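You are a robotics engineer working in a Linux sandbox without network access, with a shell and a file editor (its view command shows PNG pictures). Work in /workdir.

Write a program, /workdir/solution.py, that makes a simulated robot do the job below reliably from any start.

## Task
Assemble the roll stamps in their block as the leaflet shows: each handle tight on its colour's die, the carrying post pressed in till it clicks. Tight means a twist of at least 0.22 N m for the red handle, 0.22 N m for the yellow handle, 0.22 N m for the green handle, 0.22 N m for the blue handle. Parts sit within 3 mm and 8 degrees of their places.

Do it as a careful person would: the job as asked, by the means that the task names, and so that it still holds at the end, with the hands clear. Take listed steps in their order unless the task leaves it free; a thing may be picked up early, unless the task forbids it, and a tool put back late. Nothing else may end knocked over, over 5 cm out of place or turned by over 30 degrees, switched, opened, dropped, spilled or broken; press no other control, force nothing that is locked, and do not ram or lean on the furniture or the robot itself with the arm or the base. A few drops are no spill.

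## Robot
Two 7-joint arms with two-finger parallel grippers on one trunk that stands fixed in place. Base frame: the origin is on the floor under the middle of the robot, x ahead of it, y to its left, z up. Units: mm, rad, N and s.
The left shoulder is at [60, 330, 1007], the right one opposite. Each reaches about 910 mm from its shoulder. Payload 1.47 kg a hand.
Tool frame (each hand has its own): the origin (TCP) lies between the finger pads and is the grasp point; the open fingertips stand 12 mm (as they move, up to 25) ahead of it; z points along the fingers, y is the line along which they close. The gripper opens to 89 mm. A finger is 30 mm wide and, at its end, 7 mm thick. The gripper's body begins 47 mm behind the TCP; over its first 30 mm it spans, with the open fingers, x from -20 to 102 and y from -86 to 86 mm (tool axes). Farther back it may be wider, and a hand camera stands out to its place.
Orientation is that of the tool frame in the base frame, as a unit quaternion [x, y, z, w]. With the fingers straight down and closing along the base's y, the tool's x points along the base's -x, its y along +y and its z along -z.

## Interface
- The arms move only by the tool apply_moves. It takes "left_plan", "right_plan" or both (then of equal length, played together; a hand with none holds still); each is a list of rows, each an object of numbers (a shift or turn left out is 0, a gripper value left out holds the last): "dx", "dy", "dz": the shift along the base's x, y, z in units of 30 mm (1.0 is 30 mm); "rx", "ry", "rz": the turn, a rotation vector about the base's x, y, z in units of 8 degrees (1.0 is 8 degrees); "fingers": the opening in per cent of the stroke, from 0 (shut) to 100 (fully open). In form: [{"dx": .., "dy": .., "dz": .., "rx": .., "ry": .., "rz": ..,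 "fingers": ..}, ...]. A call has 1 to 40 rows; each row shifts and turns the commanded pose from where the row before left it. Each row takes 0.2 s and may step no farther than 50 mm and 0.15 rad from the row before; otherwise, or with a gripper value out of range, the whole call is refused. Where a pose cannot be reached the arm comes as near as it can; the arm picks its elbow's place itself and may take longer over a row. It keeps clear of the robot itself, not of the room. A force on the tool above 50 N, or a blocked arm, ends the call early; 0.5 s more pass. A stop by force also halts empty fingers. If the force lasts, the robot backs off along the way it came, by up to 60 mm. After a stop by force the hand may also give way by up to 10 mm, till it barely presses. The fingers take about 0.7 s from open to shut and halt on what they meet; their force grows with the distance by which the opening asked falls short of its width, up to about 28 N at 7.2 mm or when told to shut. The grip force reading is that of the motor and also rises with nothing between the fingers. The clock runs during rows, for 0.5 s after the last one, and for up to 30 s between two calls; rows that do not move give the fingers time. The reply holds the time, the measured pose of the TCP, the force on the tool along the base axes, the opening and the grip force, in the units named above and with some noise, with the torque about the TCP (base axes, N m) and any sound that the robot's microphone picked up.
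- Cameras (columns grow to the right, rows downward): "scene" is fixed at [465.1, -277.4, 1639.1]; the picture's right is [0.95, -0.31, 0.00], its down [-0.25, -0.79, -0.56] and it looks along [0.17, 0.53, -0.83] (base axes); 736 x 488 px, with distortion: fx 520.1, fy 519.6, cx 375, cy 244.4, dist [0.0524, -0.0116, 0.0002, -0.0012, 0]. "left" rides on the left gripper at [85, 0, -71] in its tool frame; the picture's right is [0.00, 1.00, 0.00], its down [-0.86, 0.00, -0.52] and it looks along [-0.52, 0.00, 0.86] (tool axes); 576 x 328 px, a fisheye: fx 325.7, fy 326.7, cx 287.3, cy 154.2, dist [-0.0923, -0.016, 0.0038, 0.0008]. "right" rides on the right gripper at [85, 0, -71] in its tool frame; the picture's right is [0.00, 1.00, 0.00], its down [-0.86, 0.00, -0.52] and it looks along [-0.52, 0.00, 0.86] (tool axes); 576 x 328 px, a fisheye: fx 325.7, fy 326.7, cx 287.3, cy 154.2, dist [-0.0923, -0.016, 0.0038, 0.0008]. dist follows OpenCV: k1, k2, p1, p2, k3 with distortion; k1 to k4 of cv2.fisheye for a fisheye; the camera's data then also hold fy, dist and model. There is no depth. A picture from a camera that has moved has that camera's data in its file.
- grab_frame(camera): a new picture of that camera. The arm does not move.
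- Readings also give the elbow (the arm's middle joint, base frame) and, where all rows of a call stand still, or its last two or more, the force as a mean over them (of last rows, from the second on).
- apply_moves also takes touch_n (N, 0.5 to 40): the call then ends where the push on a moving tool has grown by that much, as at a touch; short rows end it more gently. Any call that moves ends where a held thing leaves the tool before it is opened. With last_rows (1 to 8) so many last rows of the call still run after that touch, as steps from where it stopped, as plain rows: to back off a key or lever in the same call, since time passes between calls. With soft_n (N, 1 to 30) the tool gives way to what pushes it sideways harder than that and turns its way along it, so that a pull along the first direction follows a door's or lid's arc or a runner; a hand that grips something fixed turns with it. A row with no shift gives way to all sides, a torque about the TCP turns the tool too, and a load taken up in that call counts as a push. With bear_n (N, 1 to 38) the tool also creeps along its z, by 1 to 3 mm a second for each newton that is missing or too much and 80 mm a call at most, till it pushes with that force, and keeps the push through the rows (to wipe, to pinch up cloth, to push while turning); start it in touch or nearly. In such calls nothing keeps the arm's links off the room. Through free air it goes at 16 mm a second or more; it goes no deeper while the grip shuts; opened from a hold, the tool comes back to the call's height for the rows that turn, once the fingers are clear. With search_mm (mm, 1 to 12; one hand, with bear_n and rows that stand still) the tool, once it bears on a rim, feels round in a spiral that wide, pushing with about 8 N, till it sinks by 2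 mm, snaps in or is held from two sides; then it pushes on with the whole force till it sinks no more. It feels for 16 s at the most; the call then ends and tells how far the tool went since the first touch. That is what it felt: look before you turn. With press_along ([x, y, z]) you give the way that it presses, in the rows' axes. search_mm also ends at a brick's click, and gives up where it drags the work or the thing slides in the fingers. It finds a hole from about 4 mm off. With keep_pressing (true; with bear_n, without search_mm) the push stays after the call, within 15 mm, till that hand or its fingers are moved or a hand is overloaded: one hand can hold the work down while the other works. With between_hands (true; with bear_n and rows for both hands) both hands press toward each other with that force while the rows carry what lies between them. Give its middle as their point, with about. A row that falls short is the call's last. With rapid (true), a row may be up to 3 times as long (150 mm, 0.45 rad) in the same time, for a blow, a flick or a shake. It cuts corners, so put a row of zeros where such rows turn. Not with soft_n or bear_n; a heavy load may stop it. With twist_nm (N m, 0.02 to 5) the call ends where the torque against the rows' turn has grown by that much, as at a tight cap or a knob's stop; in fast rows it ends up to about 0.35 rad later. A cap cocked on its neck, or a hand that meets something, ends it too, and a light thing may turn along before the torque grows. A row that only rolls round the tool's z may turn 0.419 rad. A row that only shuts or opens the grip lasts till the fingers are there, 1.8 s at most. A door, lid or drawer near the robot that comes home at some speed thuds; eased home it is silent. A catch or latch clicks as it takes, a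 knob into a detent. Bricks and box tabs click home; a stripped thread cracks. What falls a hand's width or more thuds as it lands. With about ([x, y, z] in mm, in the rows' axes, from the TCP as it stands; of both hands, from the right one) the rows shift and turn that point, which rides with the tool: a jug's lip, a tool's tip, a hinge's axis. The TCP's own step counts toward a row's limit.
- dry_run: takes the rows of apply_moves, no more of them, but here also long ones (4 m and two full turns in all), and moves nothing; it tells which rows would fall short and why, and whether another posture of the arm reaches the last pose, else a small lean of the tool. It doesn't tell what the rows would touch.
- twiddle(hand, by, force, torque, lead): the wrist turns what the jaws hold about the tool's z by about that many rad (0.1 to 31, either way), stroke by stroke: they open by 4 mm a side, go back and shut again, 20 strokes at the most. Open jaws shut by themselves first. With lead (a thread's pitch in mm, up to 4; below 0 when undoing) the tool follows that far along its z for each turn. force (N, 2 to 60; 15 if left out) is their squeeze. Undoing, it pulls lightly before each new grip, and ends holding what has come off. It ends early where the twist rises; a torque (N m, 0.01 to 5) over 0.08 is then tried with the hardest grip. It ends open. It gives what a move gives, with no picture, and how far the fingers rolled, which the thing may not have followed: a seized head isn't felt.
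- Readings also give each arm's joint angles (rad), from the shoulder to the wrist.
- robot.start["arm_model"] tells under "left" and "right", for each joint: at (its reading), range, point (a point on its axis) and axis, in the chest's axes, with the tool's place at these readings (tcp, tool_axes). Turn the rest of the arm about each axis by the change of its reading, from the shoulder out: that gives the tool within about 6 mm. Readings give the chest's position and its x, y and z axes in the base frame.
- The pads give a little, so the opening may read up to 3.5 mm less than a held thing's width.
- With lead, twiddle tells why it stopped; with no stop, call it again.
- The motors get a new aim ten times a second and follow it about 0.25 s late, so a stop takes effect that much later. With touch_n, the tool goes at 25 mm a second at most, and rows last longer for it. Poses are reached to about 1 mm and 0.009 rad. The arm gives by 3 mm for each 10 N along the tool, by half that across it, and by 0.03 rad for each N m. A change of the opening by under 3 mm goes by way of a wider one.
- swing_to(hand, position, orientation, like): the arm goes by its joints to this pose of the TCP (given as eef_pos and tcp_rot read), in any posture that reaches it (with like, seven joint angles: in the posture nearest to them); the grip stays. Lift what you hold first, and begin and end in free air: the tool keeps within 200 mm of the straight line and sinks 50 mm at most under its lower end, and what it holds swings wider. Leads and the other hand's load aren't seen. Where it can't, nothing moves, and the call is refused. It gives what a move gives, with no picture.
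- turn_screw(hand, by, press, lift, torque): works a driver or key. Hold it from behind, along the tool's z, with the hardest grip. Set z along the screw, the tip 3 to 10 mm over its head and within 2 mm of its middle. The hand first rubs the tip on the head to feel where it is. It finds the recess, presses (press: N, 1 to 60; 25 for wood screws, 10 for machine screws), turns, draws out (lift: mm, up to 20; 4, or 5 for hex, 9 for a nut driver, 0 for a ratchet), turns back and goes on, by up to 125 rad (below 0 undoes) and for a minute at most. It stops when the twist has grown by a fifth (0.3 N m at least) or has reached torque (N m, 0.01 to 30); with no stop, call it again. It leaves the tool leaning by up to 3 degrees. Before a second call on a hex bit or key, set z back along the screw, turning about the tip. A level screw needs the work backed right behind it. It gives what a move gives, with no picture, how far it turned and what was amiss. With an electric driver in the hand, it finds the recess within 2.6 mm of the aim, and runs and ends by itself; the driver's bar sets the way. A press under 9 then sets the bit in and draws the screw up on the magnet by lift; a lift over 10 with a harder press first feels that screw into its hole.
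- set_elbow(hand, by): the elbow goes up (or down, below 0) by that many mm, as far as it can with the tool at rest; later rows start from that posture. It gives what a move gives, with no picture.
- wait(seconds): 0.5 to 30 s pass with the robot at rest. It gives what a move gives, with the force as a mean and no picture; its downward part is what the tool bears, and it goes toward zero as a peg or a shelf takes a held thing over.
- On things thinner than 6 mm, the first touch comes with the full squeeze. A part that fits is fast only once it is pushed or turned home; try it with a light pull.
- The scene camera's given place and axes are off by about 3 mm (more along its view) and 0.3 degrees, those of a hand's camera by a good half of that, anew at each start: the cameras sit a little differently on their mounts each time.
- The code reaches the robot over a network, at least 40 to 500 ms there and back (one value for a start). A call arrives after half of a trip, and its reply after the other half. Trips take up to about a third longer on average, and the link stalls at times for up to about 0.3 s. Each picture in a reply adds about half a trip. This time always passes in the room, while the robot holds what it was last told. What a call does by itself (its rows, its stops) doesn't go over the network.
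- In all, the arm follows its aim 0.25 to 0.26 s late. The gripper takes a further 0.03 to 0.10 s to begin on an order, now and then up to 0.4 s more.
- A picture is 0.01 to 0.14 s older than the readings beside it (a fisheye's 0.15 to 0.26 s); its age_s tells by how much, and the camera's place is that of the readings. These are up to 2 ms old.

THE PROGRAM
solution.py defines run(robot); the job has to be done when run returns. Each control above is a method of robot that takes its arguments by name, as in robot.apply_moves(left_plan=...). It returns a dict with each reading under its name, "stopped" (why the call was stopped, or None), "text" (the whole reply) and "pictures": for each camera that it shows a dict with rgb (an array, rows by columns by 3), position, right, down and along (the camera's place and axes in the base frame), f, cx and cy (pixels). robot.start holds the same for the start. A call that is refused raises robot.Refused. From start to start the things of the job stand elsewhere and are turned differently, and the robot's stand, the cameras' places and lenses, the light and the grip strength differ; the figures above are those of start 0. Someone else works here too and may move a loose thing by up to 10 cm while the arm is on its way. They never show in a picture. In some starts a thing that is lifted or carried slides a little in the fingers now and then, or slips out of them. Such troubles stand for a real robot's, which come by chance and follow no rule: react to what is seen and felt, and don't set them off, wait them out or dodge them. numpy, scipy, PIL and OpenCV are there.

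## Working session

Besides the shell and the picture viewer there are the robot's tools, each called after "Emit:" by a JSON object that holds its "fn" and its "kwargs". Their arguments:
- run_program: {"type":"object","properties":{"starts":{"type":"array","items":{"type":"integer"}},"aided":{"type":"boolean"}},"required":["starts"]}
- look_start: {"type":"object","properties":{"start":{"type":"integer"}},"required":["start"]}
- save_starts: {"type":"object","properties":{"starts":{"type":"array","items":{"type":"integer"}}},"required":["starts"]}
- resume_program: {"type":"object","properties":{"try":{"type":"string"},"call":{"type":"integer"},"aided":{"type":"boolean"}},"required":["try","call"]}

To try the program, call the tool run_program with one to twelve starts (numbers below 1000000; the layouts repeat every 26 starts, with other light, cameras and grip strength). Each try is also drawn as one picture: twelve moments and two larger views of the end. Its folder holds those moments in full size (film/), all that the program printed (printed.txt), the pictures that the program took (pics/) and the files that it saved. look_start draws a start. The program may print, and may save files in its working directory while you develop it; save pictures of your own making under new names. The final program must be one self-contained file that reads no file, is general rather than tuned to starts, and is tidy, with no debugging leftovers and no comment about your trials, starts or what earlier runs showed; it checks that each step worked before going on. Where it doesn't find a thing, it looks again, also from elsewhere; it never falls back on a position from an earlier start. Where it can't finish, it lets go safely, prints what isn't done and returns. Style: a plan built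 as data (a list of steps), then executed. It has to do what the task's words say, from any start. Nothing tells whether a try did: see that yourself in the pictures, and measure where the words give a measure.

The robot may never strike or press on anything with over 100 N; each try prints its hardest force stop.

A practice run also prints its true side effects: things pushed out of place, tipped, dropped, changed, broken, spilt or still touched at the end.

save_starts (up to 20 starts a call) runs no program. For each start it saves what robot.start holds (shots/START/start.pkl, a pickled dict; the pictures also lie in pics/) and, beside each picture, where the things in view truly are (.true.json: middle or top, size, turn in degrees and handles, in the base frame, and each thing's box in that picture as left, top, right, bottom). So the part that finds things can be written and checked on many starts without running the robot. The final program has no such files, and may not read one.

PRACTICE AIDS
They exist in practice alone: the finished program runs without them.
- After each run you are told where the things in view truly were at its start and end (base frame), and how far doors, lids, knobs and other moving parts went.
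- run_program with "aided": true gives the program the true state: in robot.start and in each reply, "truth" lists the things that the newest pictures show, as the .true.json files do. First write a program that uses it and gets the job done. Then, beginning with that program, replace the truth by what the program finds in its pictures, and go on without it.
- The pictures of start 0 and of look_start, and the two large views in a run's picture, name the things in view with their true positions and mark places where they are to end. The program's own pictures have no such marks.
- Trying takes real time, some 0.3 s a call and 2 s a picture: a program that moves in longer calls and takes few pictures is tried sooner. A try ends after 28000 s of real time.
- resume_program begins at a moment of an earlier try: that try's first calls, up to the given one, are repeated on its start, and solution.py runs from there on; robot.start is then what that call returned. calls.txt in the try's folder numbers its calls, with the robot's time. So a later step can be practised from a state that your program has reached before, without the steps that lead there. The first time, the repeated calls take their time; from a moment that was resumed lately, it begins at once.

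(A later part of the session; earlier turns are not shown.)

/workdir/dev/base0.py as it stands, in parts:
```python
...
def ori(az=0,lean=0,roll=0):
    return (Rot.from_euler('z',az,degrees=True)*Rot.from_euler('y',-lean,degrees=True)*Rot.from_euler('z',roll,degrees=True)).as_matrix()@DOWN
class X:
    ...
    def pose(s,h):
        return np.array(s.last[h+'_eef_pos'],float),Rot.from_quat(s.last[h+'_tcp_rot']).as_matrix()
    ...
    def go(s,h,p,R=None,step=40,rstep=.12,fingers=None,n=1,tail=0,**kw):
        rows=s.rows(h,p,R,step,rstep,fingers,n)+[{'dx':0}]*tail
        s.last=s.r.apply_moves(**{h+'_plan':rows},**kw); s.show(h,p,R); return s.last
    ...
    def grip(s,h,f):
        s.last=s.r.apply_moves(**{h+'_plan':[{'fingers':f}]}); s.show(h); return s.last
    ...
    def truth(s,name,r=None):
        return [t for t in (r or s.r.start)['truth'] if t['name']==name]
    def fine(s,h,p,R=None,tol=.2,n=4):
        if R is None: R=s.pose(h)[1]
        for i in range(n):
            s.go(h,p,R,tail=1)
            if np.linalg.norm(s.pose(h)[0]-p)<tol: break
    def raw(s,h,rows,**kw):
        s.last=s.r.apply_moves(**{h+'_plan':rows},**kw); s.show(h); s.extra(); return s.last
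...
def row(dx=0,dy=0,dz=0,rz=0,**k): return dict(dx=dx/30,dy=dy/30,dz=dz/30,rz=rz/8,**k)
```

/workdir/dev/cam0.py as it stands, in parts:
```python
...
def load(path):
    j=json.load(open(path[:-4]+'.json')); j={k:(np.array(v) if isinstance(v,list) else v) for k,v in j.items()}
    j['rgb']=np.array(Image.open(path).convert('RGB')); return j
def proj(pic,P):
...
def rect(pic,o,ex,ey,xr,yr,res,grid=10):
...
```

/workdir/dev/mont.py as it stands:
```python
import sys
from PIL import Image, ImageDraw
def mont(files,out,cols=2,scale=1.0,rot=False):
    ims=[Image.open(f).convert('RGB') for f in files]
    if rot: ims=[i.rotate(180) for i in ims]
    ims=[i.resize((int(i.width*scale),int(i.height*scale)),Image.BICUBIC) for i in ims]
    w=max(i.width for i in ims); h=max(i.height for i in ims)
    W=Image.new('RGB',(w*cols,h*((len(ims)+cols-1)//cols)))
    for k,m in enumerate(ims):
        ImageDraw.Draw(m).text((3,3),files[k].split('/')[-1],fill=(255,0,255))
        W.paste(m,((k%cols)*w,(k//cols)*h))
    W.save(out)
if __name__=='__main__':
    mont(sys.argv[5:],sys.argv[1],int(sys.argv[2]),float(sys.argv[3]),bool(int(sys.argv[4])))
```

```bash
cd /workdir; cat dev/e6.py; cat /tmp/m.py; ls runs/010_start2 runs/010_start2/pics; cat shots/0/pics/*scene.true.json | head -120
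```

```text
def run(robot):
    x=X(robot); x.show=lambda *a:None
    log=[]
    def look(c,tag):
        r=robot.grab_frame(camera=c); log.append((tag,r['truth'],r['pictures'],{k:v for k,v in x.last.items() if k not in('truth','pictures','text')}))
    def home(h,p):
        x.last=robot.swing_to(hand=h,position=list(p),orientation=[float(v) for v in Rot.from_matrix(ori(0,0,180)).as_quat()],like=[0,.3,0,1.6,0,1.3,0]); print(x.last['clock'],x.last[h+'_joint angles'],x.last[h+'_eef_pos'])
    home('left',(560,400,1050)); home('right',(560,-330,1050))
    x.go('left',(520,170,1080),ori(-90,70,180)); print(x.last['left_joint angles'],x.last['left_eef_pos'])
    x.go('right',(520,-90,1000),ori(0,0,-90))
    for f in (100,58,0):
        x.go('right',(520,-70,960),ori(0,0,-90),fingers=f,tail=4); look('left','front'); look('right','own')
    x.go('right',(520,-70,960),ori(0,0,-180),fingers=58,tail=4); look('left','side'); look('scene','side')
    x.go('left',(520,190,1180),ori(-90,80,180),tail=2); look('left','side2')
    x.go('right',(520,-70,960),ori(0,0,-270),fingers=58,tail=4); look('left','back2')
    pickle.dump(log,open('log.pkl','wb'))
    home('right',(560,-400,1050)); home('left',(560,400,1050))
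    h='left'; up=lambda p,z: np.array([p[0],p[1],z],float)
    a=np.radians(-93); pk=np.array([753,201,0.])-54*np.array([np.cos(a),np.sin(a),0])
    def fetch(c,z,yaw,op):
        R=ori(yaw,0,180); x.go(h,up(c,880),R,fingers=op); x.fine(h,up(c,z+35),R,tol=.6); x.fine(h,up(c,z),R,tol=.7,n=2); x.grip(h,0); x.go(h,up(c,880))
    def put(z,yaw,op,want):
        R=ori(yaw,0,180); x.go(h,up(pk,880),R); x.fine(h,up(pk,z),R,tol=.5); x.raw(h,[row(dz=-2)]*16,touch_n=4)
        if x.pose(h)[0][2]>want+2: x.raw(h,[row()]*5,bear_n=8,search_mm=4)
        print(x.pose(h)[0])
        if op: x.grip(h,op); x.go(h,up(pk,880))
    x.extra=lambda:None
    fetch((621,509),774,7,70); put(810,-3,70,796)
    fetch((618,177),768,0,48); put(834,0,48,812)
    fetch((546,7),797,0,58); put(866,0,0,857)
    x.raw(h,[row(rz=-8)]*12,bear_n=5)
    for k in range(9):
        x.grip(h,58); x.go(h,up(pk,850),ori(0,0,180)); x.go(h,up(pk,850),ori(0,0,280)); x.grip(h,0)
        x.raw(h,[row(rz=-8,dz=-.028)]*24,twist_nm=.1)
        if x.last['stopped']: break
    print(k,x.pose(h)[0],x.last[h+'_gripper_force'])
    for k in range(16):
        x.raw(h,[row(rz=-1.5)]*2+[row()]*2); T=[x.last[h+'_ft_torque'][2]]+[robot.wait(seconds=.5)[h+'_ft_torque'][2] for _ in range(3)]
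        print(T,[t['yaw'] for t in robot.grab_frame(camera=h)['truth'] if t['name']=='yellow handle'])
import pickle,numpy as np
for s in range(26):
    d=pickle.load(open(f'shots/{s}/start.pkl','rb'))
    if s in(0,1,2,3,4,5,9,18,19,20,22): print(s,d['left_joint angles'],d['left_elbow'],'|',d['right_joint angles'],d['right_elbow'],d['left_tcp_rot'],d['right_tcp_rot'])
for s in (1,5):
    L=pickle.load(open(f'runs/008_start{s}/log.pkl','rb'))
    for tag,_,pics,rd in L:
        h=list(pics)[0]
        if tag.startswith(('survey','grip')): print(s,tag[:14],h,rd[h+'_eef_pos'],rd[h+'_joint angles'],rd[h+'_elbow'])
runs/010_start2:
calls.txt
film
film.png
log.pkl
pics
printed.txt
solution.py

runs/010_start2/pics:
000_left.json
000_left.png
000_right.json
000_right.png
000_scene.json
000_scene.png
008_left.json
008_left.png
009_right.json
009_right.png
011_left.json
011_left.png
012_right.json
012_right.png
015_left.json
015_left.png
016_right.json
016_right.png
018_left.json
018_left.png
019_scene.json
019_scene.png
021_left.json
021_left.png
024_left.json
024_left.png
137_left.json
137_left.png
142_left.json
142_left.png
148_left.json
148_left.png
153_left.json
153_left.png
158_left.json
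158_left.png
164_left.json
164_left.png
169_left.json
169_left.png
175_left.json
175_left.png
180_left.json
180_left.png
185_left.json
185_left.png
191_left.json
191_left.png
196_left.json
196_left.png
201_left.json
201_left.png
207_left.json
207_left.png
212_left.json
212_left.png
217_left.json
217_left.png
{"time_s": 0.0, "things": [{"name": "marble stamp block", "centre": [730.0, 198.0, 756.0], "size": [336.0, 86.0, 32.0], "yaw": -86.0, "tilt": 0, "foot_top_z": [740.0, 772.0], "box": [377, 200, 492, 355]}, {"name": "red kaiser die", "centre": [682.0, 438.0, 761.0], "size": [55.0, 53.0, 43.0], "yaw": -73.0, "tilt": 0, "foot_top_z": [740.0, 783.0], "box": [356, 179, 379, 204]}, {"name": "ferrule", "centre": [589.0, 288.0, 745.0], "size": [25.0, 25.0, 10.0], "yaw": -16.0, "tilt": 0, "foot_top_z": [740.0, 750.0], "box": [343, 250, 355, 263]}, {"name": "yellow cross die", "centre": [591.0, 545.0, 761.0], "size": [45.0, 45.0, 43.0], "yaw": -72.0, "tilt": 0, "foot_top_z": [740.0, 783.0], "box": [303, 153, 331, 179]}, {"name": "ferrule", "centre": [641.0, 254.0, 745.0], "size": [25.0, 25.0, 10.0], "yaw": -21.0, "tilt": 0, "foot_top_z": [740.0, 750.0], "box": [372, 257, 385, 270]}, {"name": "green star die", "centre": [835.0, 549.0, 761.0], "size": [58.0, 50.0, 43.0], "yaw": -42.0, "tilt": 0, "foot_top_z": [740.0, 783.0], "box": [405, 129, 428, 153]}, {"name": "ferrule", "centre": [644.0, 32.0, 745.0], "size": [25.0, 25.0, 10.0], "yaw": 12.0, "tilt": 0, "foot_top_z": [740.0, 750.0], "box": [412, 354, 426, 370]}, {"name": "blue flower die", "centre": [571.0, 356.0, 761.0], "size": [52.0, 52.0, 43.0], "yaw": -61.0, "tilt": 0, "foot_top_z": [740.0, 783.0], "box": [319, 219, 344, 245]}, {"name": "ferrule", "centre": [603.0, 169.0, 745.0], "size": [25.0, 25.0, 10.0], "yaw": 8.0, "tilt":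 0, "foot_top_z": [740.0, 750.0], "box": [367, 297, 380, 311]}, {"name": "red handle", "centre": [801.0, -64.0, 770.0], "size": [34.0, 34.0, 60.0], "yaw": -15.0, "tilt": 0, "foot_top_z": [740.0, 800.0], "box": [514, 365, 540, 394]}, {"name": "yellow handle", "centre": [566.0, 24.0, 770.0], "size": [34.0, 34.0, 60.0], "yaw": -5.0, "tilt": 0, "foot_top_z": [740.0, 800.0], "box": [369, 360, 389, 387]}, {"name": "green handle", "centre": [645.0, -17.0, 770.0], "size": [34.0, 34.0, 60.0], "yaw": 0.0, "tilt": 0, "foot_top_z": [740.0, 800.0], "box": [422, 367, 442, 395]}, {"name": "blue handle", "centre": [536.0, -51.0, 770.0], "size": [34.0, 34.0, 60.0], "yaw": -6.0, "tilt": 0, "foot_top_z": [740.0, 800.0], "box": [366, 407, 387, 435]}, {"name": "carrying post", "centre": [892.0, 15.0, 808.0], "size": [54.0, 16.0, 124.0], "yaw": -93.0, "tilt": 0, "foot_top_z": [746.0, 870.0], "box": [545, 285, 577, 330]}, {"name": "starter tin", "centre": [629.0, -300.0, 749.0], "size": [49.0, 49.0, 19.0], "yaw": -84.0, "tilt": 0, "foot_top_z": [740.0, 759.0]}, {"name": "sea salt box", "centre": [729.0, -300.0, 749.0], "size": [58.0, 38.0, 19.0], "yaw": -94.0, "tilt": 0, "foot_top_z": [740.0, 759.0]}]}
```

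View /workdir/start0/pics/000_scene.png

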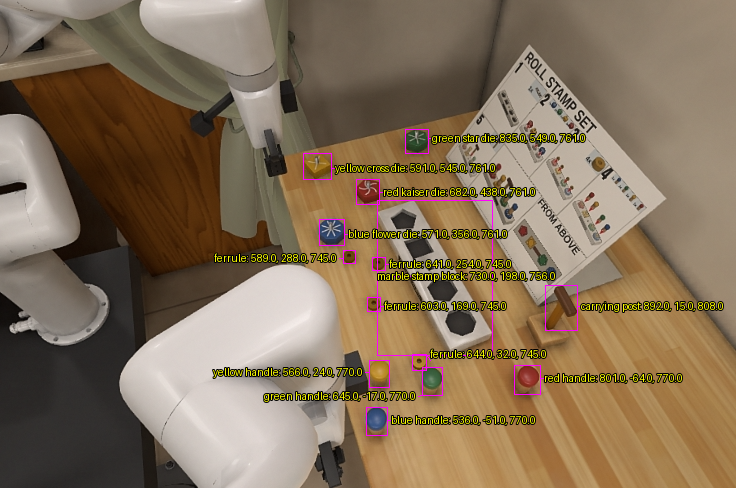

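```bash
cd /workdir; cat > /tmp/g.py <<'E'
import sys; sys.path.insert(0,'dev')
import pickle,numpy as np,cv2
from cam0 import *
from scipy.spatial.transform import Rotation as Rot
from PIL import Image
L=pickle.load(open('runs/010_start2/log.pkl','rb'))
ims=[]
for tag,_,pics,rd in L:
    if 'left' not in pics: continue
    pic=pics['left']; p=np.array(rd['right_eef_pos']); R=Rot.from_quat(rd['right_tcp_rot']).as_matrix()
    ax=R[:,1] if tag in('front','back2') else R[:,0]
    print(tag,rd['right_width'],np.round(R.T@(np.array(pic['position'])-p)))
    ims.append(rect(pic,p,ax,-R[:,2],(-130,130),(-40,260),.6,20))
W=np.vstack([np.hstack(ims[:3]),np.hstack(ims[3:6])])
Image.fromarray(W).save('/tmp/g.png')
E
python3 /tmp/g.py
```

```text
front 89.0 [ 277.    3. -222.]
front 52.0 [ 276.    2. -224.]
front 0.0 [ 277.   -2. -223.]
side 51.4 [  -2. -275. -225.]
side2 51.4 [  -3. -311. -318.]
back2 51.4 [-310.   -3. -319.]
```

View /tmp/g.png

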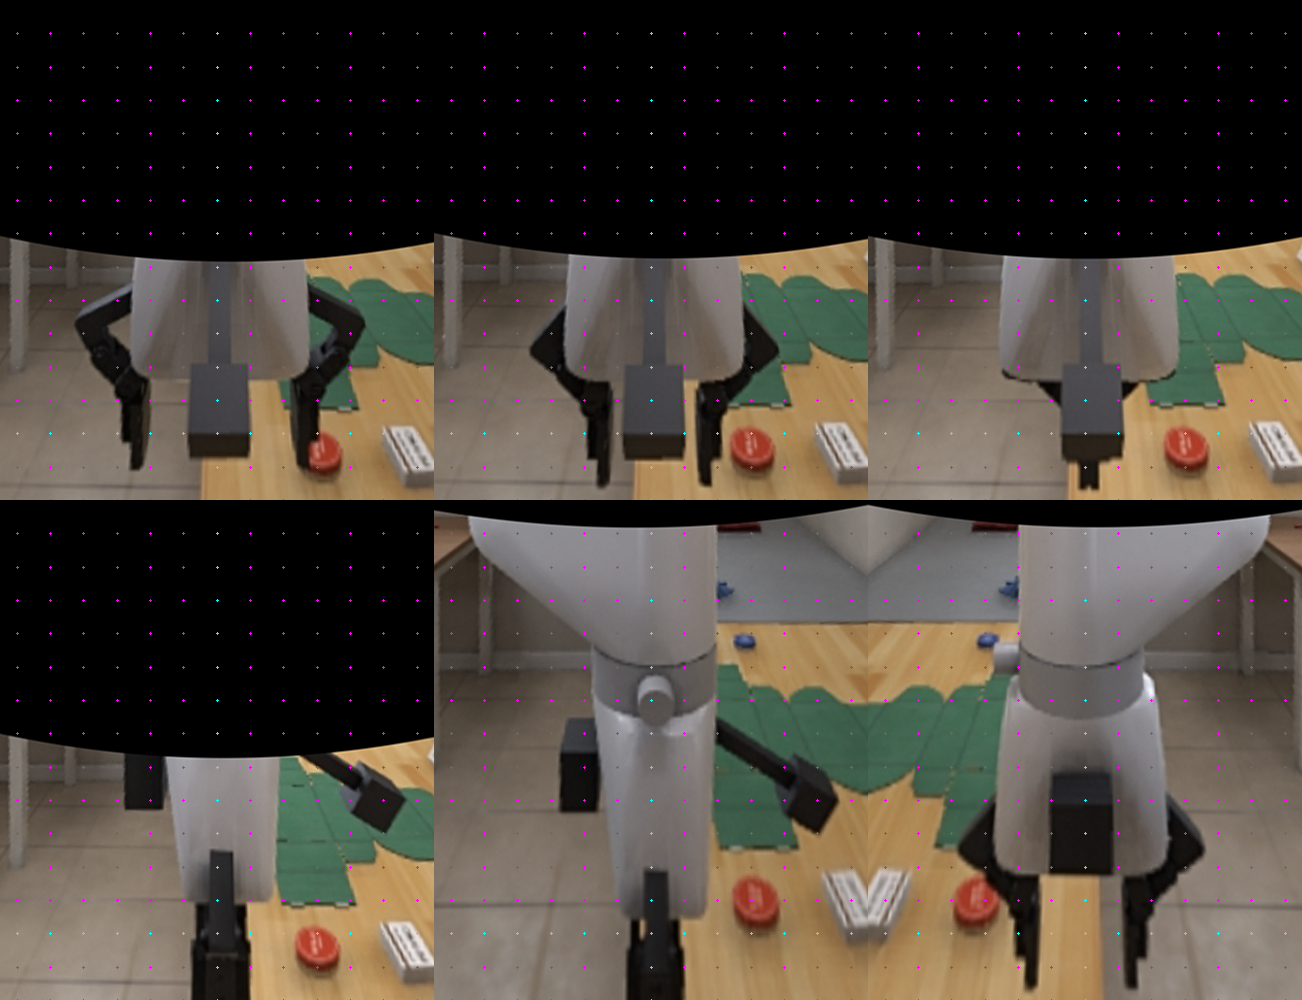

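```bash
cd /workdir
cat > dev/sheet.py <<'E'
import sys,pickle,numpy as np
from PIL import Image,ImageDraw
def sheet(items,out,cols=3,scale=.75):
    ims=[]
    for tag,a in items:
        m=Image.fromarray(np.ascontiguousarray(a)); m=m.resize((int(m.width*scale),int(m.height*scale)),Image.BICUBIC); ImageDraw.Draw(m).text((3,3),tag,fill=(255,0,255)); ims.append(m)
    w=max(i.width for i in ims); h=max(i.height for i in ims)
    W=Image.new('RGB',(w*cols,h*((len(ims)+cols-1)//cols)))
    for k,m in enumerate(ims): W.paste(m,((k%cols)*w,(k//cols)*h))
    W.save(out)
E
cat > /tmp/a.py <<'E'
import sys; sys.path.insert(0,'dev')
from sheet import *
L=pickle.load(open('runs/008_start1/log.pkl','rb'))
print([t for t,*_ in L])
print({k:v for k,v in list(L[0][2].values())[0].items() if k!='rgb'})
sel=[(t,list(p.values())[0]['rgb']) for t,_,p,_ in L if t.startswith('survey')][:6]
sel+=[(t,list(p.values())[0]['rgb']) for t,_,p,_ in L if 'post' in t or 'yellow' in t][:12]
sheet(sel,'/tmp/a.png',3,.8)
E
python3 /tmp/a.py
```

```text
['survey', 'survey', 'survey', 'survey', 'survey', 'survey', 'survey', 'scene', 'high red kaiser die', 'low red kaiser die', 'grip red kaiser die', 'carry red kaiser die', 'carry red kaiser die', 'carry red kaiser die', 'after', 'high yellow cross die', 'low yellow cross die', 'grip yellow cross die', 'carry yellow cross die', 'carry yellow cross die', 'carry yellow cross die', 'after', 'high green star die', 'low green star die', 'grip green star die', 'carry green star die', 'carry green star die', 'carry green star die', 'after', 'high blue flower die', 'low blue flower die', 'grip blue flower die', 'carry blue flower die', 'carry blue flower die', 'carry blue flower die', 'after', 'high ferrule', 'low ferrule', 'grip ferrule', 'carry ferrule', 'carry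 ferrule', 'carry ferrule', 'after', 'high ferrule', 'low ferrule', 'grip ferrule', 'carry ferrule', 'after', 'high ferrule', 'low ferrule', 'grip ferrule', 'carry ferrule', 'carry ferrule', 'carry ferrule', 'after', 'high ferrule', 'low ferrule', 'grip ferrule', 'carry ferrule', 'carry ferrule', 'carry ferrule', 'after', 'high red handle', 'low red handle', 'grip red handle', 'carry red handle', 'carry red handle', 'carry red handle', 'after', 'high yellow handle', 'low yellow handle', 'grip yellow handle', 'carry yellow handle', 'carry yellow handle', 'carry yellow handle', 'after', 'high green handle', 'low green handle', 'grip green handle', 'carry green handle', 'carry green handle', 'carry green handle', 'after', 'high blue handle', 'low blue handle', 'grip blue handle', 'carry blue handle', 'carry blue handle', 'carry blue handle', 'after']
{'position': array([ 677.7,  481.8, 1043.7]), 'right': array([ 0.003 , -1.    ,  0.0024]), 'down': array([-0.9998, -0.003 ,  0.0204]), 'along': array([-0.0203, -0.0025, -0.9998]), 'f': 325.7, 'cx': 287.3, 'cy': 154.2, 'fy': 326.7, 'dist': array([-0.0923, -0.016 ,  0.0038,  0.0008]), 'model': 'fisheye', 'age_s': 0.152}
```

View /tmp/a.png

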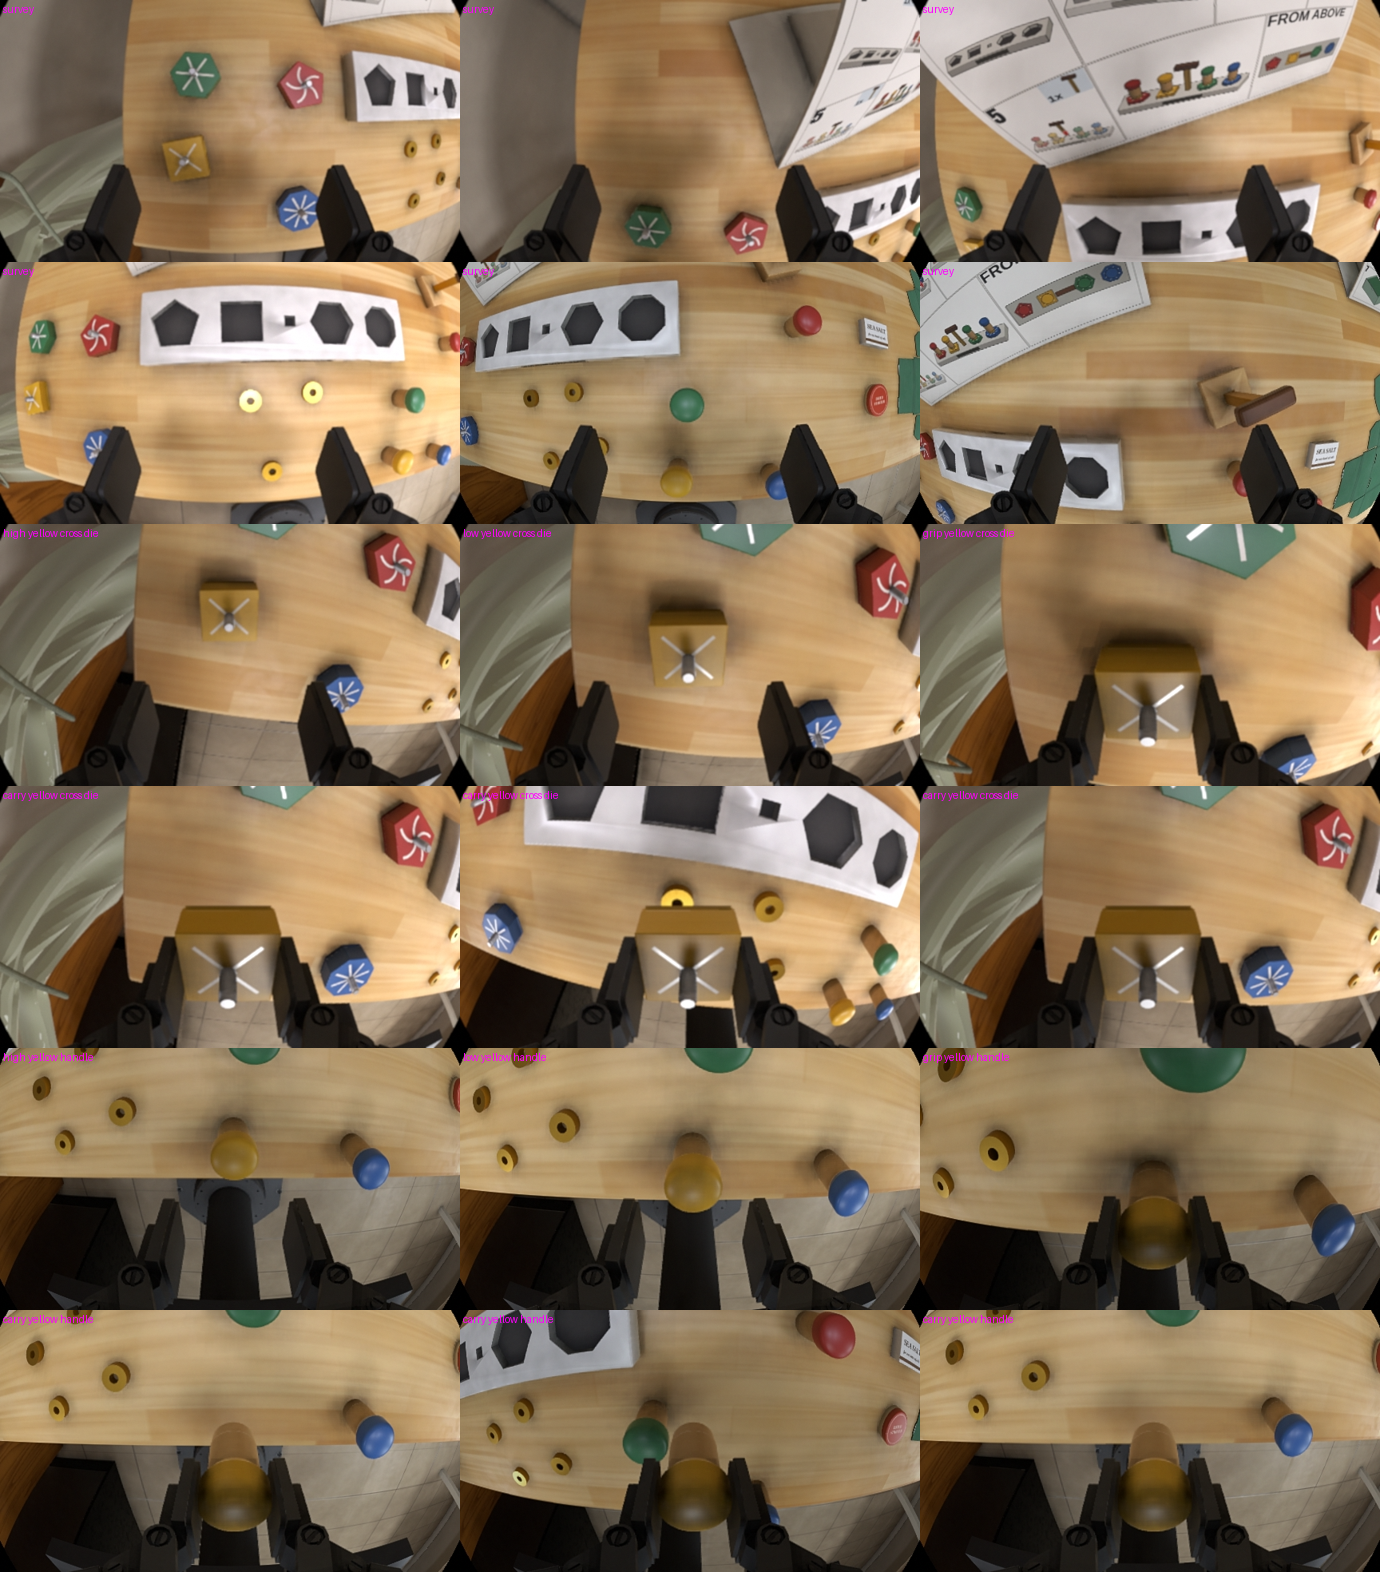

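```bash
cd /workdir; python3 dev/mont.py /tmp/a.png 4 0.47 0 $(for s in 1 2 3 4 5 6 7 8 9 10 11 12 18 19 22 25; do echo shots/$s/pics/000_scene.png; done); ls runs/004_start0/pics/*.png runs/007_start0/pics/*.png | tr '\n' ' ' | sed 's/runs\/00._start0\/pics\///g'; cat > /tmp/a.py <<'E'
import sys; sys.path.insert(0,'dev')
from sheet import *
from cam0 import *
out=[]
for s in range(1,9):
    L=pickle.load(open(f'runs/008_start{s}/log.pkl','rb'))
    for t,tr,p,_ in L[4:7]:
        pic=list(p.values())[0]
        for q in tr:
            if q['name']=='carrying post':
                uv=proj(pic,np.array(q['centre'])).astype(int)
                if 70<uv[0]<506 and 70<uv[1]<258: out.append((f'{s}',pic['rgb'][uv[1]-70:uv[1]+70,uv[0]-70:uv[0]+70]))
sheet(out[:8],'/tmp/b.png',4,2.4)
E
python3 /tmp/a.py
```

```text
000_left.png 000_right.png 000_scene.png 009_left.png 012_left.png 014_left.png 016_left.png 019_left.png 022_left.png 024_left.png 026_left.png 029_left.png 031_left.png 034_left.png 036_left.png 040_right.png 042_right.png 044_right.png 045_scene.png 096_left.png 104_left.png 126_left.png 147_left.png 167_left.png 178_left.png 180_left.png 182_left.png 184_left.png 186_left.png 189_left.png 191_left.png 193_left.png 195_left.png 197_left.png 200_left.png 202_left.png 204_left.png 206_left.png 208_left.png 
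```

View /tmp/a.png

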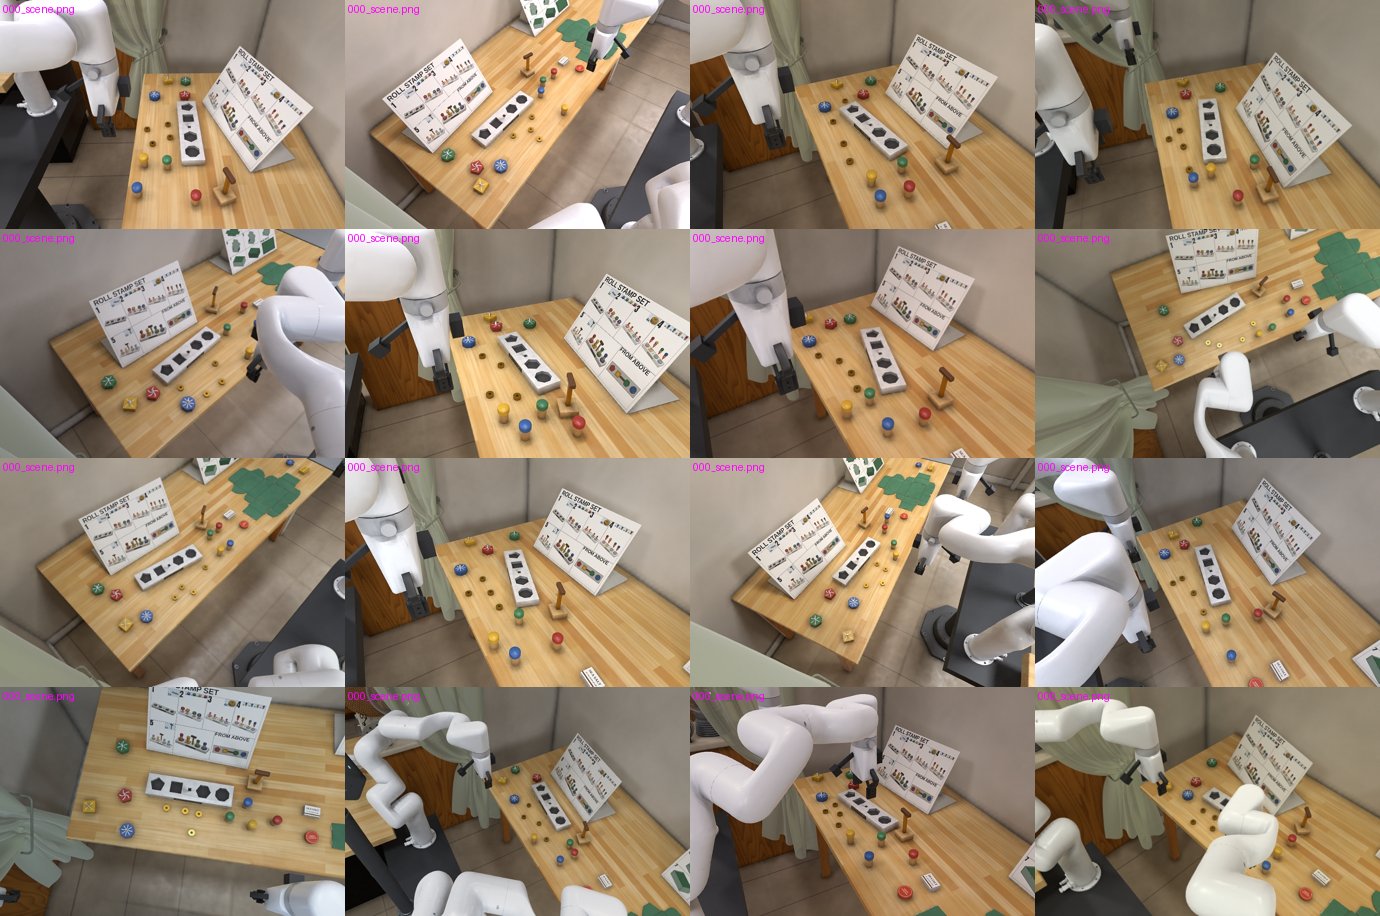

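View /tmp/b.png

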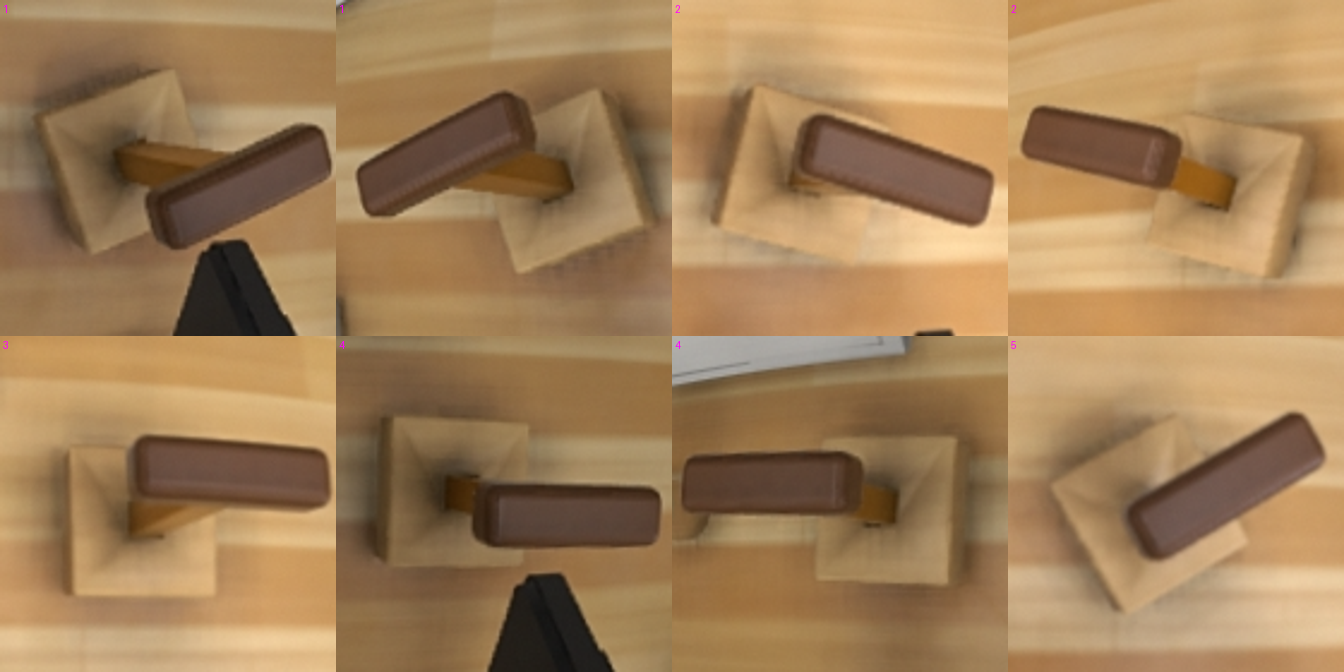

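```bash
cd /workdir; cat > /tmp/a.py <<'E'
import sys; sys.path.insert(0,'dev')
from base0 import *
import json,glob
def margin(h,p,R):
    S=np.array([60,330 if h=='left' else -330,1007.]); z=R[:,2]; v=p-247*z-S; a=v@z; r=np.linalg.norm(v-a*z); return 648.9-np.hypot(a,r-76)
T={}
for s in range(26):
    th={}
    for f in glob.glob(f'shots/{s}/pics/*.true.json'):
        for t in json.load(open(f))['things']: th[t['name']]=t
    T[s]=th
    P=th['carrying post']; B=th['marble stamp block']; out=[]
    for h in('left','right'):
        for t,z in((P,863),(B,875)):
            m=[margin(h,np.array([*t['centre'][:2],z])-10*ori(t['yaw']+90,l,180)[:,2],ori(t['yaw']+90,l,180)) for l in range(0,81,10)]
            ok=[l for l,v in zip(range(0,81,10),m) if v>5]; out.append(f'{ok[0] if ok else "-":>3}({max(m):4.0f})')
    print(s,P['centre'][:2],P['yaw'],B['centre'][:2],B['yaw'],'L',*out[:2],'R',*out[2:])
E
python3 /tmp/a.py
```

```text
0 [892.0, 15.0] -93.0 [730.0, 198.0] -86.0 L  60(  16)   0( 221) R   -(   0)  50(  36)
1 [820.0, -129.0] -70.0 [723.0, 163.0] -88.0 L   -( -44)   0( 221) R  20( 117)  40(  62)
2 [843.0, -113.0] -105.0 [753.0, 201.0] -93.0 L  70(   6)   0( 199) R  30(  81)   -(   3)
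3 [880.0, -106.0] -90.0 [719.0, 165.0] -77.0 L   -( -30)   0( 218) R  40(  55)  30(  79)
4 [819.0, -132.0] -92.0 [729.0, 200.0] -102.0 L  70(   8)   0( 222) R  20( 119)   -(  -7)
5 [860.0, -96.0] -60.0 [724.0, 195.0] -85.0 L   -( -86)   0( 227) R  40(  71)  50(  45)
6 [779.0, -81.0] -107.0 [745.0, 176.0] -84.0 L  30(  76)   0( 202) R  20( 121)  50(  44)
7 [819.0, -117.0] -95.0 [762.0, 146.0] -107.0 L  60(  20)  10( 179) R  20( 115)   -(  -4)
8 [779.0, -94.0] -66.0 [740.0, 182.0] -80.0 L   -(  -4)   0( 207) R  20( 146)  50(  49)
9 [791.0, -142.0] -62.0 [724.0, 171.0] -103.0 L   -( -61)   0( 221) R  10( 148)  60(  15)
10 [792.0, -48.0] -107.0 [765.0, 192.0] -107.0 L  30(  80)  10( 186) R  30(  93)   -( -41)
11 [828.0, -125.0] -102.0 [737.0, 148.0] -99.0 L  60(  12)   0( 203) R  30( 103)  50(  36)
12 [857.0, -103.0] -75.0 [727.0, 190.0] -104.0 L   -( -40)   0( 222) R  30(  75)   -(  -5)
13 [875.0, -61.0] -110.0 [722.0, 197.0] -87.0 L   -(   1)   0( 229) R  60(  21)  50(  41)
14 [777.0, -93.0] -71.0 [726.0, 148.0] -91.0 L  60(  14)   0( 214) R  10( 148)  40(  64)
15 [859.0, -125.0] -56.0 [707.0, 201.0] -83.0 L   -(-119)   0( 244) R  30(  79)  40(  56)
16 [792.0, -140.0] -68.0 [753.0, 189.0] -79.0 L   -( -39)   0( 195) R  20( 146)  50(  36)
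17 [794.0, -95.0] -86.0 [745.0, 149.0] -92.0 L  50(  40)  10( 196) R  20( 133)  50(  48)
18 [813.0, -78.0] -95.0 [746.0, 174.0] -92.0 L  50(  46)   0( 201) R  30( 107)  50(  29)
19 [776.0, -61.0] -108.0 [743.0, 206.0] -96.0 L  30(  88)   0( 210) R  20( 111)   -(  -2)
20 [782.0, -87.0] -56.0 [759.0, 206.0] -84.0 L   -( -38)  10( 195) R  20( 142)  70(  14)
21 [829.0, -71.0] -103.0 [739.0, 180.0] -81.0 L  50(  38)   0( 208) R  30(  80)  40(  50)
22 [782.0, -53.0] -89.0 [724.0, 171.0] -79.0 L  30(  78)   0( 218) R  20( 130)  40(  70)
23 [806.0, -133.0] -53.0 [747.0, 195.0] -79.0 L   -(-100)   0( 203) R  20( 130)  50(  37)
24 [877.0, -75.0] -102.0 [722.0, 189.0] -76.0 L   -(  -6)   0( 222) R  50(  40)  40(  62)
25 [874.0, -109.0] -130.0 [727.0, 161.0] -84.0 L   -( -19)   0( 216) R   -( -15)  40(  67)
```

```bash
cd /workdir; python3 - <<'E'
import json,glob
th=[t for t in json.load(open('shots/1/pics/000_scene.true.json'))['things']]
print([(t['name'][:8],t['centre'][:2]) for t in th])
E
cat > dev/e7.py <<'E'
def run(robot):
    x=X(robot); x.extra=lambda:None
    def show(h,p=None,R=None):
        l=x.last
        if x.v: print(l['clock'],l[h+'_eef_pos'],'F',l[h+'_contact_force'],'w',l[h+'_width'],l['stopped'] and l['stopped'][:40],[t for t in l['text'].split('\n') if 'sound' in t.lower() or 'click' in t.lower()])
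    x.show=show; x.v=0
    def home(h,p): x.last=robot.swing_to(hand=h,position=list(p),orientation=[float(v) for v in Rot.from_matrix(ori(0,0,180)).as_quat()],like=[0,.3,0,1.6,0,1.3,0])
    home('left',(560,400,1050)); home('right',(560,-330,1050))
    P=x.truth('carrying post')[0]; B=x.truth('marble stamp block')[0]
    h='right'; R=ori(P['yaw']+90,30,180); c=np.array([*P['centre'][:2],863.])-6*R[:,2]; Z=np.array([0,0,1.])
    x.go(h,c+80*Z,R,fingers=80,tail=2); x.tr('carrying post',cam=h); x.fine(h,c,R,tol=.6); x.tr(cam=h); x.v=1; x.grip(h,0); x.tr(cam=h)
    x.raw(h,[row(dz=2)]*3); x.raw(h,[row(dz=5)]*7); x.last=robot.wait(seconds=.5); show(h); x.tr('carrying post',cam=h); x.v=0
    R=ori(20,30,180); s=np.array([620,60,857.])-6*R[:,2]
    x.go(h,s+70*Z,R); x.fine(h,s+8*Z,R,tol=.5); x.v=1; x.raw(h,[row(dz=-1)]*14,touch_n=2); x.v=0; x.tr('carrying post',cam=h)
    x.grip(h,80); x.tr('carrying post',cam=h); x.go(h,s+80*Z,R,tail=5); x.tr('carrying post',cam=h); x.go(h,(560,-330,1050),ori(0,0,180))
    P=[t for t in robot.grab_frame(camera='scene')['truth'] if t['name']=='carrying post'][0]
    h='left'; R=ori(P['yaw']+90,0,180); c=np.array([*P['centre'][:2],869.])
    x.go(h,c+80*Z,R,fingers=80); x.fine(h,c,R,tol=.6); x.grip(h,0); x.go(h,c+60*Z,R); x.tr('carrying post',cam=h)
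    R=ori(B['yaw']+90,0,180); c=np.array([*B['centre'][:2],901.])
    x.go(h,c+28*Z,R); x.fine(h,c+8*Z,R,tol=.4); x.tr(cam=h); x.v=1; x.raw(h,[row(dz=-2)]*20,touch_n=4)
    if x.pose(h)[0][2]>898: x.raw(h,[row()]*5,bear_n=8,search_mm=4)
    x.tr('carrying post',cam=h)
    for k in range(10):
        x.raw(h,[row(dz=-1)]+[row()]*2)
        if x.last[h+'_contact_force'][2]>25: break
    x.tr('carrying post',cam=h); x.v=0
    x.grip(h,80); x.go(h,c+30*Z,R); x.grip(h,0); x.v=1; x.raw(h,[row(dz=-2)]*25,touch_n=4)
    for k in range(12):
        x.raw(h,[row(dz=-1.5)]+[row()]*2)
        if x.last[h+'_contact_force'][2]>40: break
    x.v=0; x.go(h,c+60*Z,R); x.tr('carrying post',cam=h)
E
cat dev/base0.py dev/e7.py > solution.py
```

```text
[('marble s', [723.0, 163.0]), ('red kais', [718.0, 396.0]), ('ferrule', [547.0, 177.0]), ('yellow c', [633.0, 528.0]), ('ferrule', [634.0, 205.0]), ('green st', [727.0, 517.0]), ('ferrule', [644.0, 130.0]), ('blue flo', [569.0, 395.0]), ('ferrule', [574.0, 98.0]), ('red hand', [724.0, -149.0]), ('yellow h', [550.0, -3.0]), ('green ha', [633.0, -14.0]), ('blue han', [539.0, -120.0]), ('carrying', [820.0, -129.0]), ('starter ', [629.0, -300.0]), ('sea salt', [729.0, -300.0])]
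```

Emit:
{"fn": "run_program", "kwargs": {"starts": [1], "aided": true}}

```text
start 1: the program ran to its end; ended at 101 s after 72 calls; force stops 0; side effects: none; picture: runs/011_start1/film.png
truly, at the start (base frame, mm): marble stamp block middle [723.0, 163.0, 756.0], turned -88.0 degrees; red kaiser die middle [718.0, 396.0, 761.0], turned -78.0 degrees; ferrule middle [547.0, 177.0, 745.0], turned -15.0 degrees; yellow cross die middle [633.0, 528.0, 761.0], turned -79.0 degrees; ferrule middle [634.0, 205.0, 745.0], turned -16.0 degrees; green star die middle [727.0, 517.0, 761.0], turned -36.0 degrees; ferrule middle [644.0, 130.0, 745.0], turned 11.0 degrees; blue flower die middle [569.0, 395.0, 761.0], turned -35.0 degrees; ferrule middle [574.0, 98.0, 745.0], turned 32.0 degrees; red handle middle [724.0, -149.0, 770.0], turned 23.0 degrees; yellow handle middle [550.0, -3.0, 770.0], turned -29.0 degrees; green handle middle [633.0, -14.0, 770.0], turned -23.0 degrees; blue handle middle [539.0, -120.0, 770.0], turned -5.0 degrees; carrying post middle [820.0, -129.0, 808.0], turned -70.0 degrees; starter tin middle [629.0, -300.0, 749.0], turned -84.0 degrees; sea salt box middle [729.0, -300.0, 749.0], turned -94.0 degrees
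truly, at the end (base frame, mm): marble stamp block middle [723.0, 163.0, 756.0], turned -88.0 degrees; red kaiser die middle [718.0, 396.0, 761.0], turned -78.0 degrees; ferrule middle [547.0, 177.0, 745.0], turned -15.0 degrees; yellow cross die middle [633.0, 528.0, 761.0], turned -79.0 degrees; ferrule middle [634.0, 205.0, 745.0], turned -16.0 degrees; green star die middle [727.0, 517.0, 761.0], turned -36.0 degrees; ferrule middle [644.0, 130.0, 745.0], turned 11.0 degrees; blue flower die middle [569.0, 395.0, 761.0], turned -35.0 degrees; ferrule middle [574.0, 98.0, 745.0], turned 32.0 degrees; red handle middle [724.0, -149.0, 770.0], turned 23.0 degrees; yellow handle middle [550.0, -3.0, 770.0], turned -29.0 degrees; green handle middle [633.0, -14.0, 770.0], turned -23.0 degrees; blue handle middle [539.0, -120.0, 770.0], turned -5.0 degrees; carrying post middle [723.0, 163.0, 822.0], turned -88.0 degrees; leaflet middle [955.0, 189.0, 873.0], turned -72.0 degrees; starter tin middle [629.0, -300.0, 749.0], turned -84.0 degrees
truly, parts that move: green mailer left inner wall turns from 90 (shut) to 0 (open) degrees: 0 at the start, 0 to 0 on the way, 0 at the end
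     T carrying post [820.0, -129.0, 808.0] -70.0 0
17.4 [817.6, -129.8, 867.7] F [0.5, -0.2, 0.1] w 54.2 None []
19.0 [817.5, -129.9, 872.7] F [0.2, -0.2, -0.9] w 54.2 None []
21.1 [817.6, -130.4, 909.7] F [0.0, 0.7, -1.3] w 54.2 None []
22.4 [817.6, -130.5, 909.2] F [-0.2, 0.0, -0.7] w 54.2 None []
     T carrying post [820.0, -129.0, 850.0] -70.0 0
32.5 [617.4, 59.6, 861.7] F [0.0, -0.3, 0.3] w 54.2 stopped in row 11 (right hand): the forc []
     T carrying post [620.0, 60.0, 802.0] -71.0 0
     T carrying post [620.0, 60.0, 802.0] -71.0 0
     T carrying post [620.0, 60.0, 802.0] -71.0 0
     T carrying post [619.0, 60.0, 862.0] -71.0 1
58.6 [723.6, 163.2, 899.1] F [-0.1, -1.3, -0.4] w 54.0 stopped in row 8 (left hand): the force  []
61.0 [723.9, 163.0, 888.9] F [0.7, 0.1, 1.0] w 54.0 stopped in row 5 (left hand): it sank an []
     T carrying post [723.0, 163.0, 822.0] -88.0 0
62.7 [723.9, 162.9, 888.9] F [0.3, -0.4, 2.0] w 54.0 None []
64.0 [723.9, 162.9, 888.9] F [0.3, -1.4, 3.2] w 54.0 None []
65.3 [723.9, 162.9, 888.9] F [-1.5, 0.0, 4.1] w 54.0 None []
66.7 [723.9, 162.9, 888.9] F [-0.9, -0.6, 6.5] w 54.0 None []
68.0 [723.9, 162.9, 888.9] F [-1.2, 0.4, 7.4] w 54.0 None []
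69.3 [723.9, 162.9, 888.9] F [-2.2, 0.7, 8.8] w 54.0 None []
70.6 [723.9, 162.9, 888.9] F [-2.5, 1.5, 8.9] w 54.0 None []
72.0 [723.9, 162.9, 888.9] F [-5.2, 0.4, 10.5] w 54.0 None []
73.3 [723.9, 162.9, 888.8] F [-4.9, 1.3, 12.0] w 54.0 None []
74.6 [723.9, 162.9, 888.8] F [-5.6, 1.1, 12.8] w 54.0 None []
     T carrying post [723.0, 163.0, 822.0] -88.0 0
82.6 [723.5, 163.1, 908.4] F [-0.6, -0.4, 0.8] w 0.0 stopped in row 9 (left hand): the force  []
83.9 [723.5, 163.1, 908.4] F [0.0, -1.5, 1.9] w 0.0 None []
85.3 [723.3, 163.1, 908.3] F [2.1, -0.6, 4.2] w 0.0 None []
86.6 [723.5, 163.1, 908.3] F [-0.4, 0.9, 6.4] w 0.0 None []
87.9 [723.5, 163.1, 908.3] F [-2.3, 0.5, 7.9] w 0.0 None []
89.2 [723.4, 163.1, 908.3] F [-1.5, 0.7, 9.2] w 0.0 None []
90.6 [723.5, 163.1, 908.3] F [-4.1, 0.9, 12.3] w 0.0 None []
91.9 [723.5, 163.0, 908.3] F [-5.2, 1.6, 13.5] w 0.0 None []
93.2 [723.5, 163.0, 908.3] F [-4.9, 2.0, 15.4] w 0.0 None []
94.6 [723.5, 163.0, 908.3] F [-6.8, 2.1, 16.8] w 0.0 None []
95.9 [723.5, 163.0, 908.3] F [-8.2, 1.5, 19.1] w 0.0 None []
97.2 [723.5, 163.0, 908.3] F [-7.9, 2.5, 20.7] w 0.0 None []
98.5 [723.5, 162.9, 908.3] F [-8.2, 3.4, 23.1] w 0.0 None []
     T carrying post [723.0, 163.0, 822.0] -88.0 0
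```

```bash
cd /workdir; sed -n 36,46p runs/011_start1/calls.txt | cut -c1-330; cat > dev/e8.py <<'E'
def run(robot):
    x=X(robot); h='left'; Z=np.array([0,0,1.]); R=ori(2,0,180); c=np.array([723,163,901.])
    def show(h,p=None,R=None):
        l=x.last; print(l['clock'],l[h+'_eef_pos'],'F',l[h+'_contact_force'],'w',l[h+'_width'])
    x.show=show
    x.raw(h,[row()]*5,bear_n=8,search_mm=4); print([k for k in x.last if not k.startswith(('left','right'))]); x.tr('carrying post',cam=h)
    x.grip(h,80); x.go(h,c+30*Z,R); x.grip(h,0); x.go(h,c+12*Z,R)
    for f in (20,28,33,38):
        x.raw(h,[row()]*15,bear_n=f)
    x.go(h,c+60*Z,R); x.tr('carrying post',cam=h)
E
cat dev/base0.py dev/e8.py > solution.py
```

```text
36 52.6 s apply_moves
37 53.8 s apply_moves
38 54.9 s apply_moves
39 56.0 s apply_moves
40 56.2 s grab_frame
41 58.6 s apply_moves
42 61.0 s apply_moves
43 61.2 s grab_frame
44 62.7 s apply_moves
45 64.0 s apply_moves
46 65.3 s apply_moves
```

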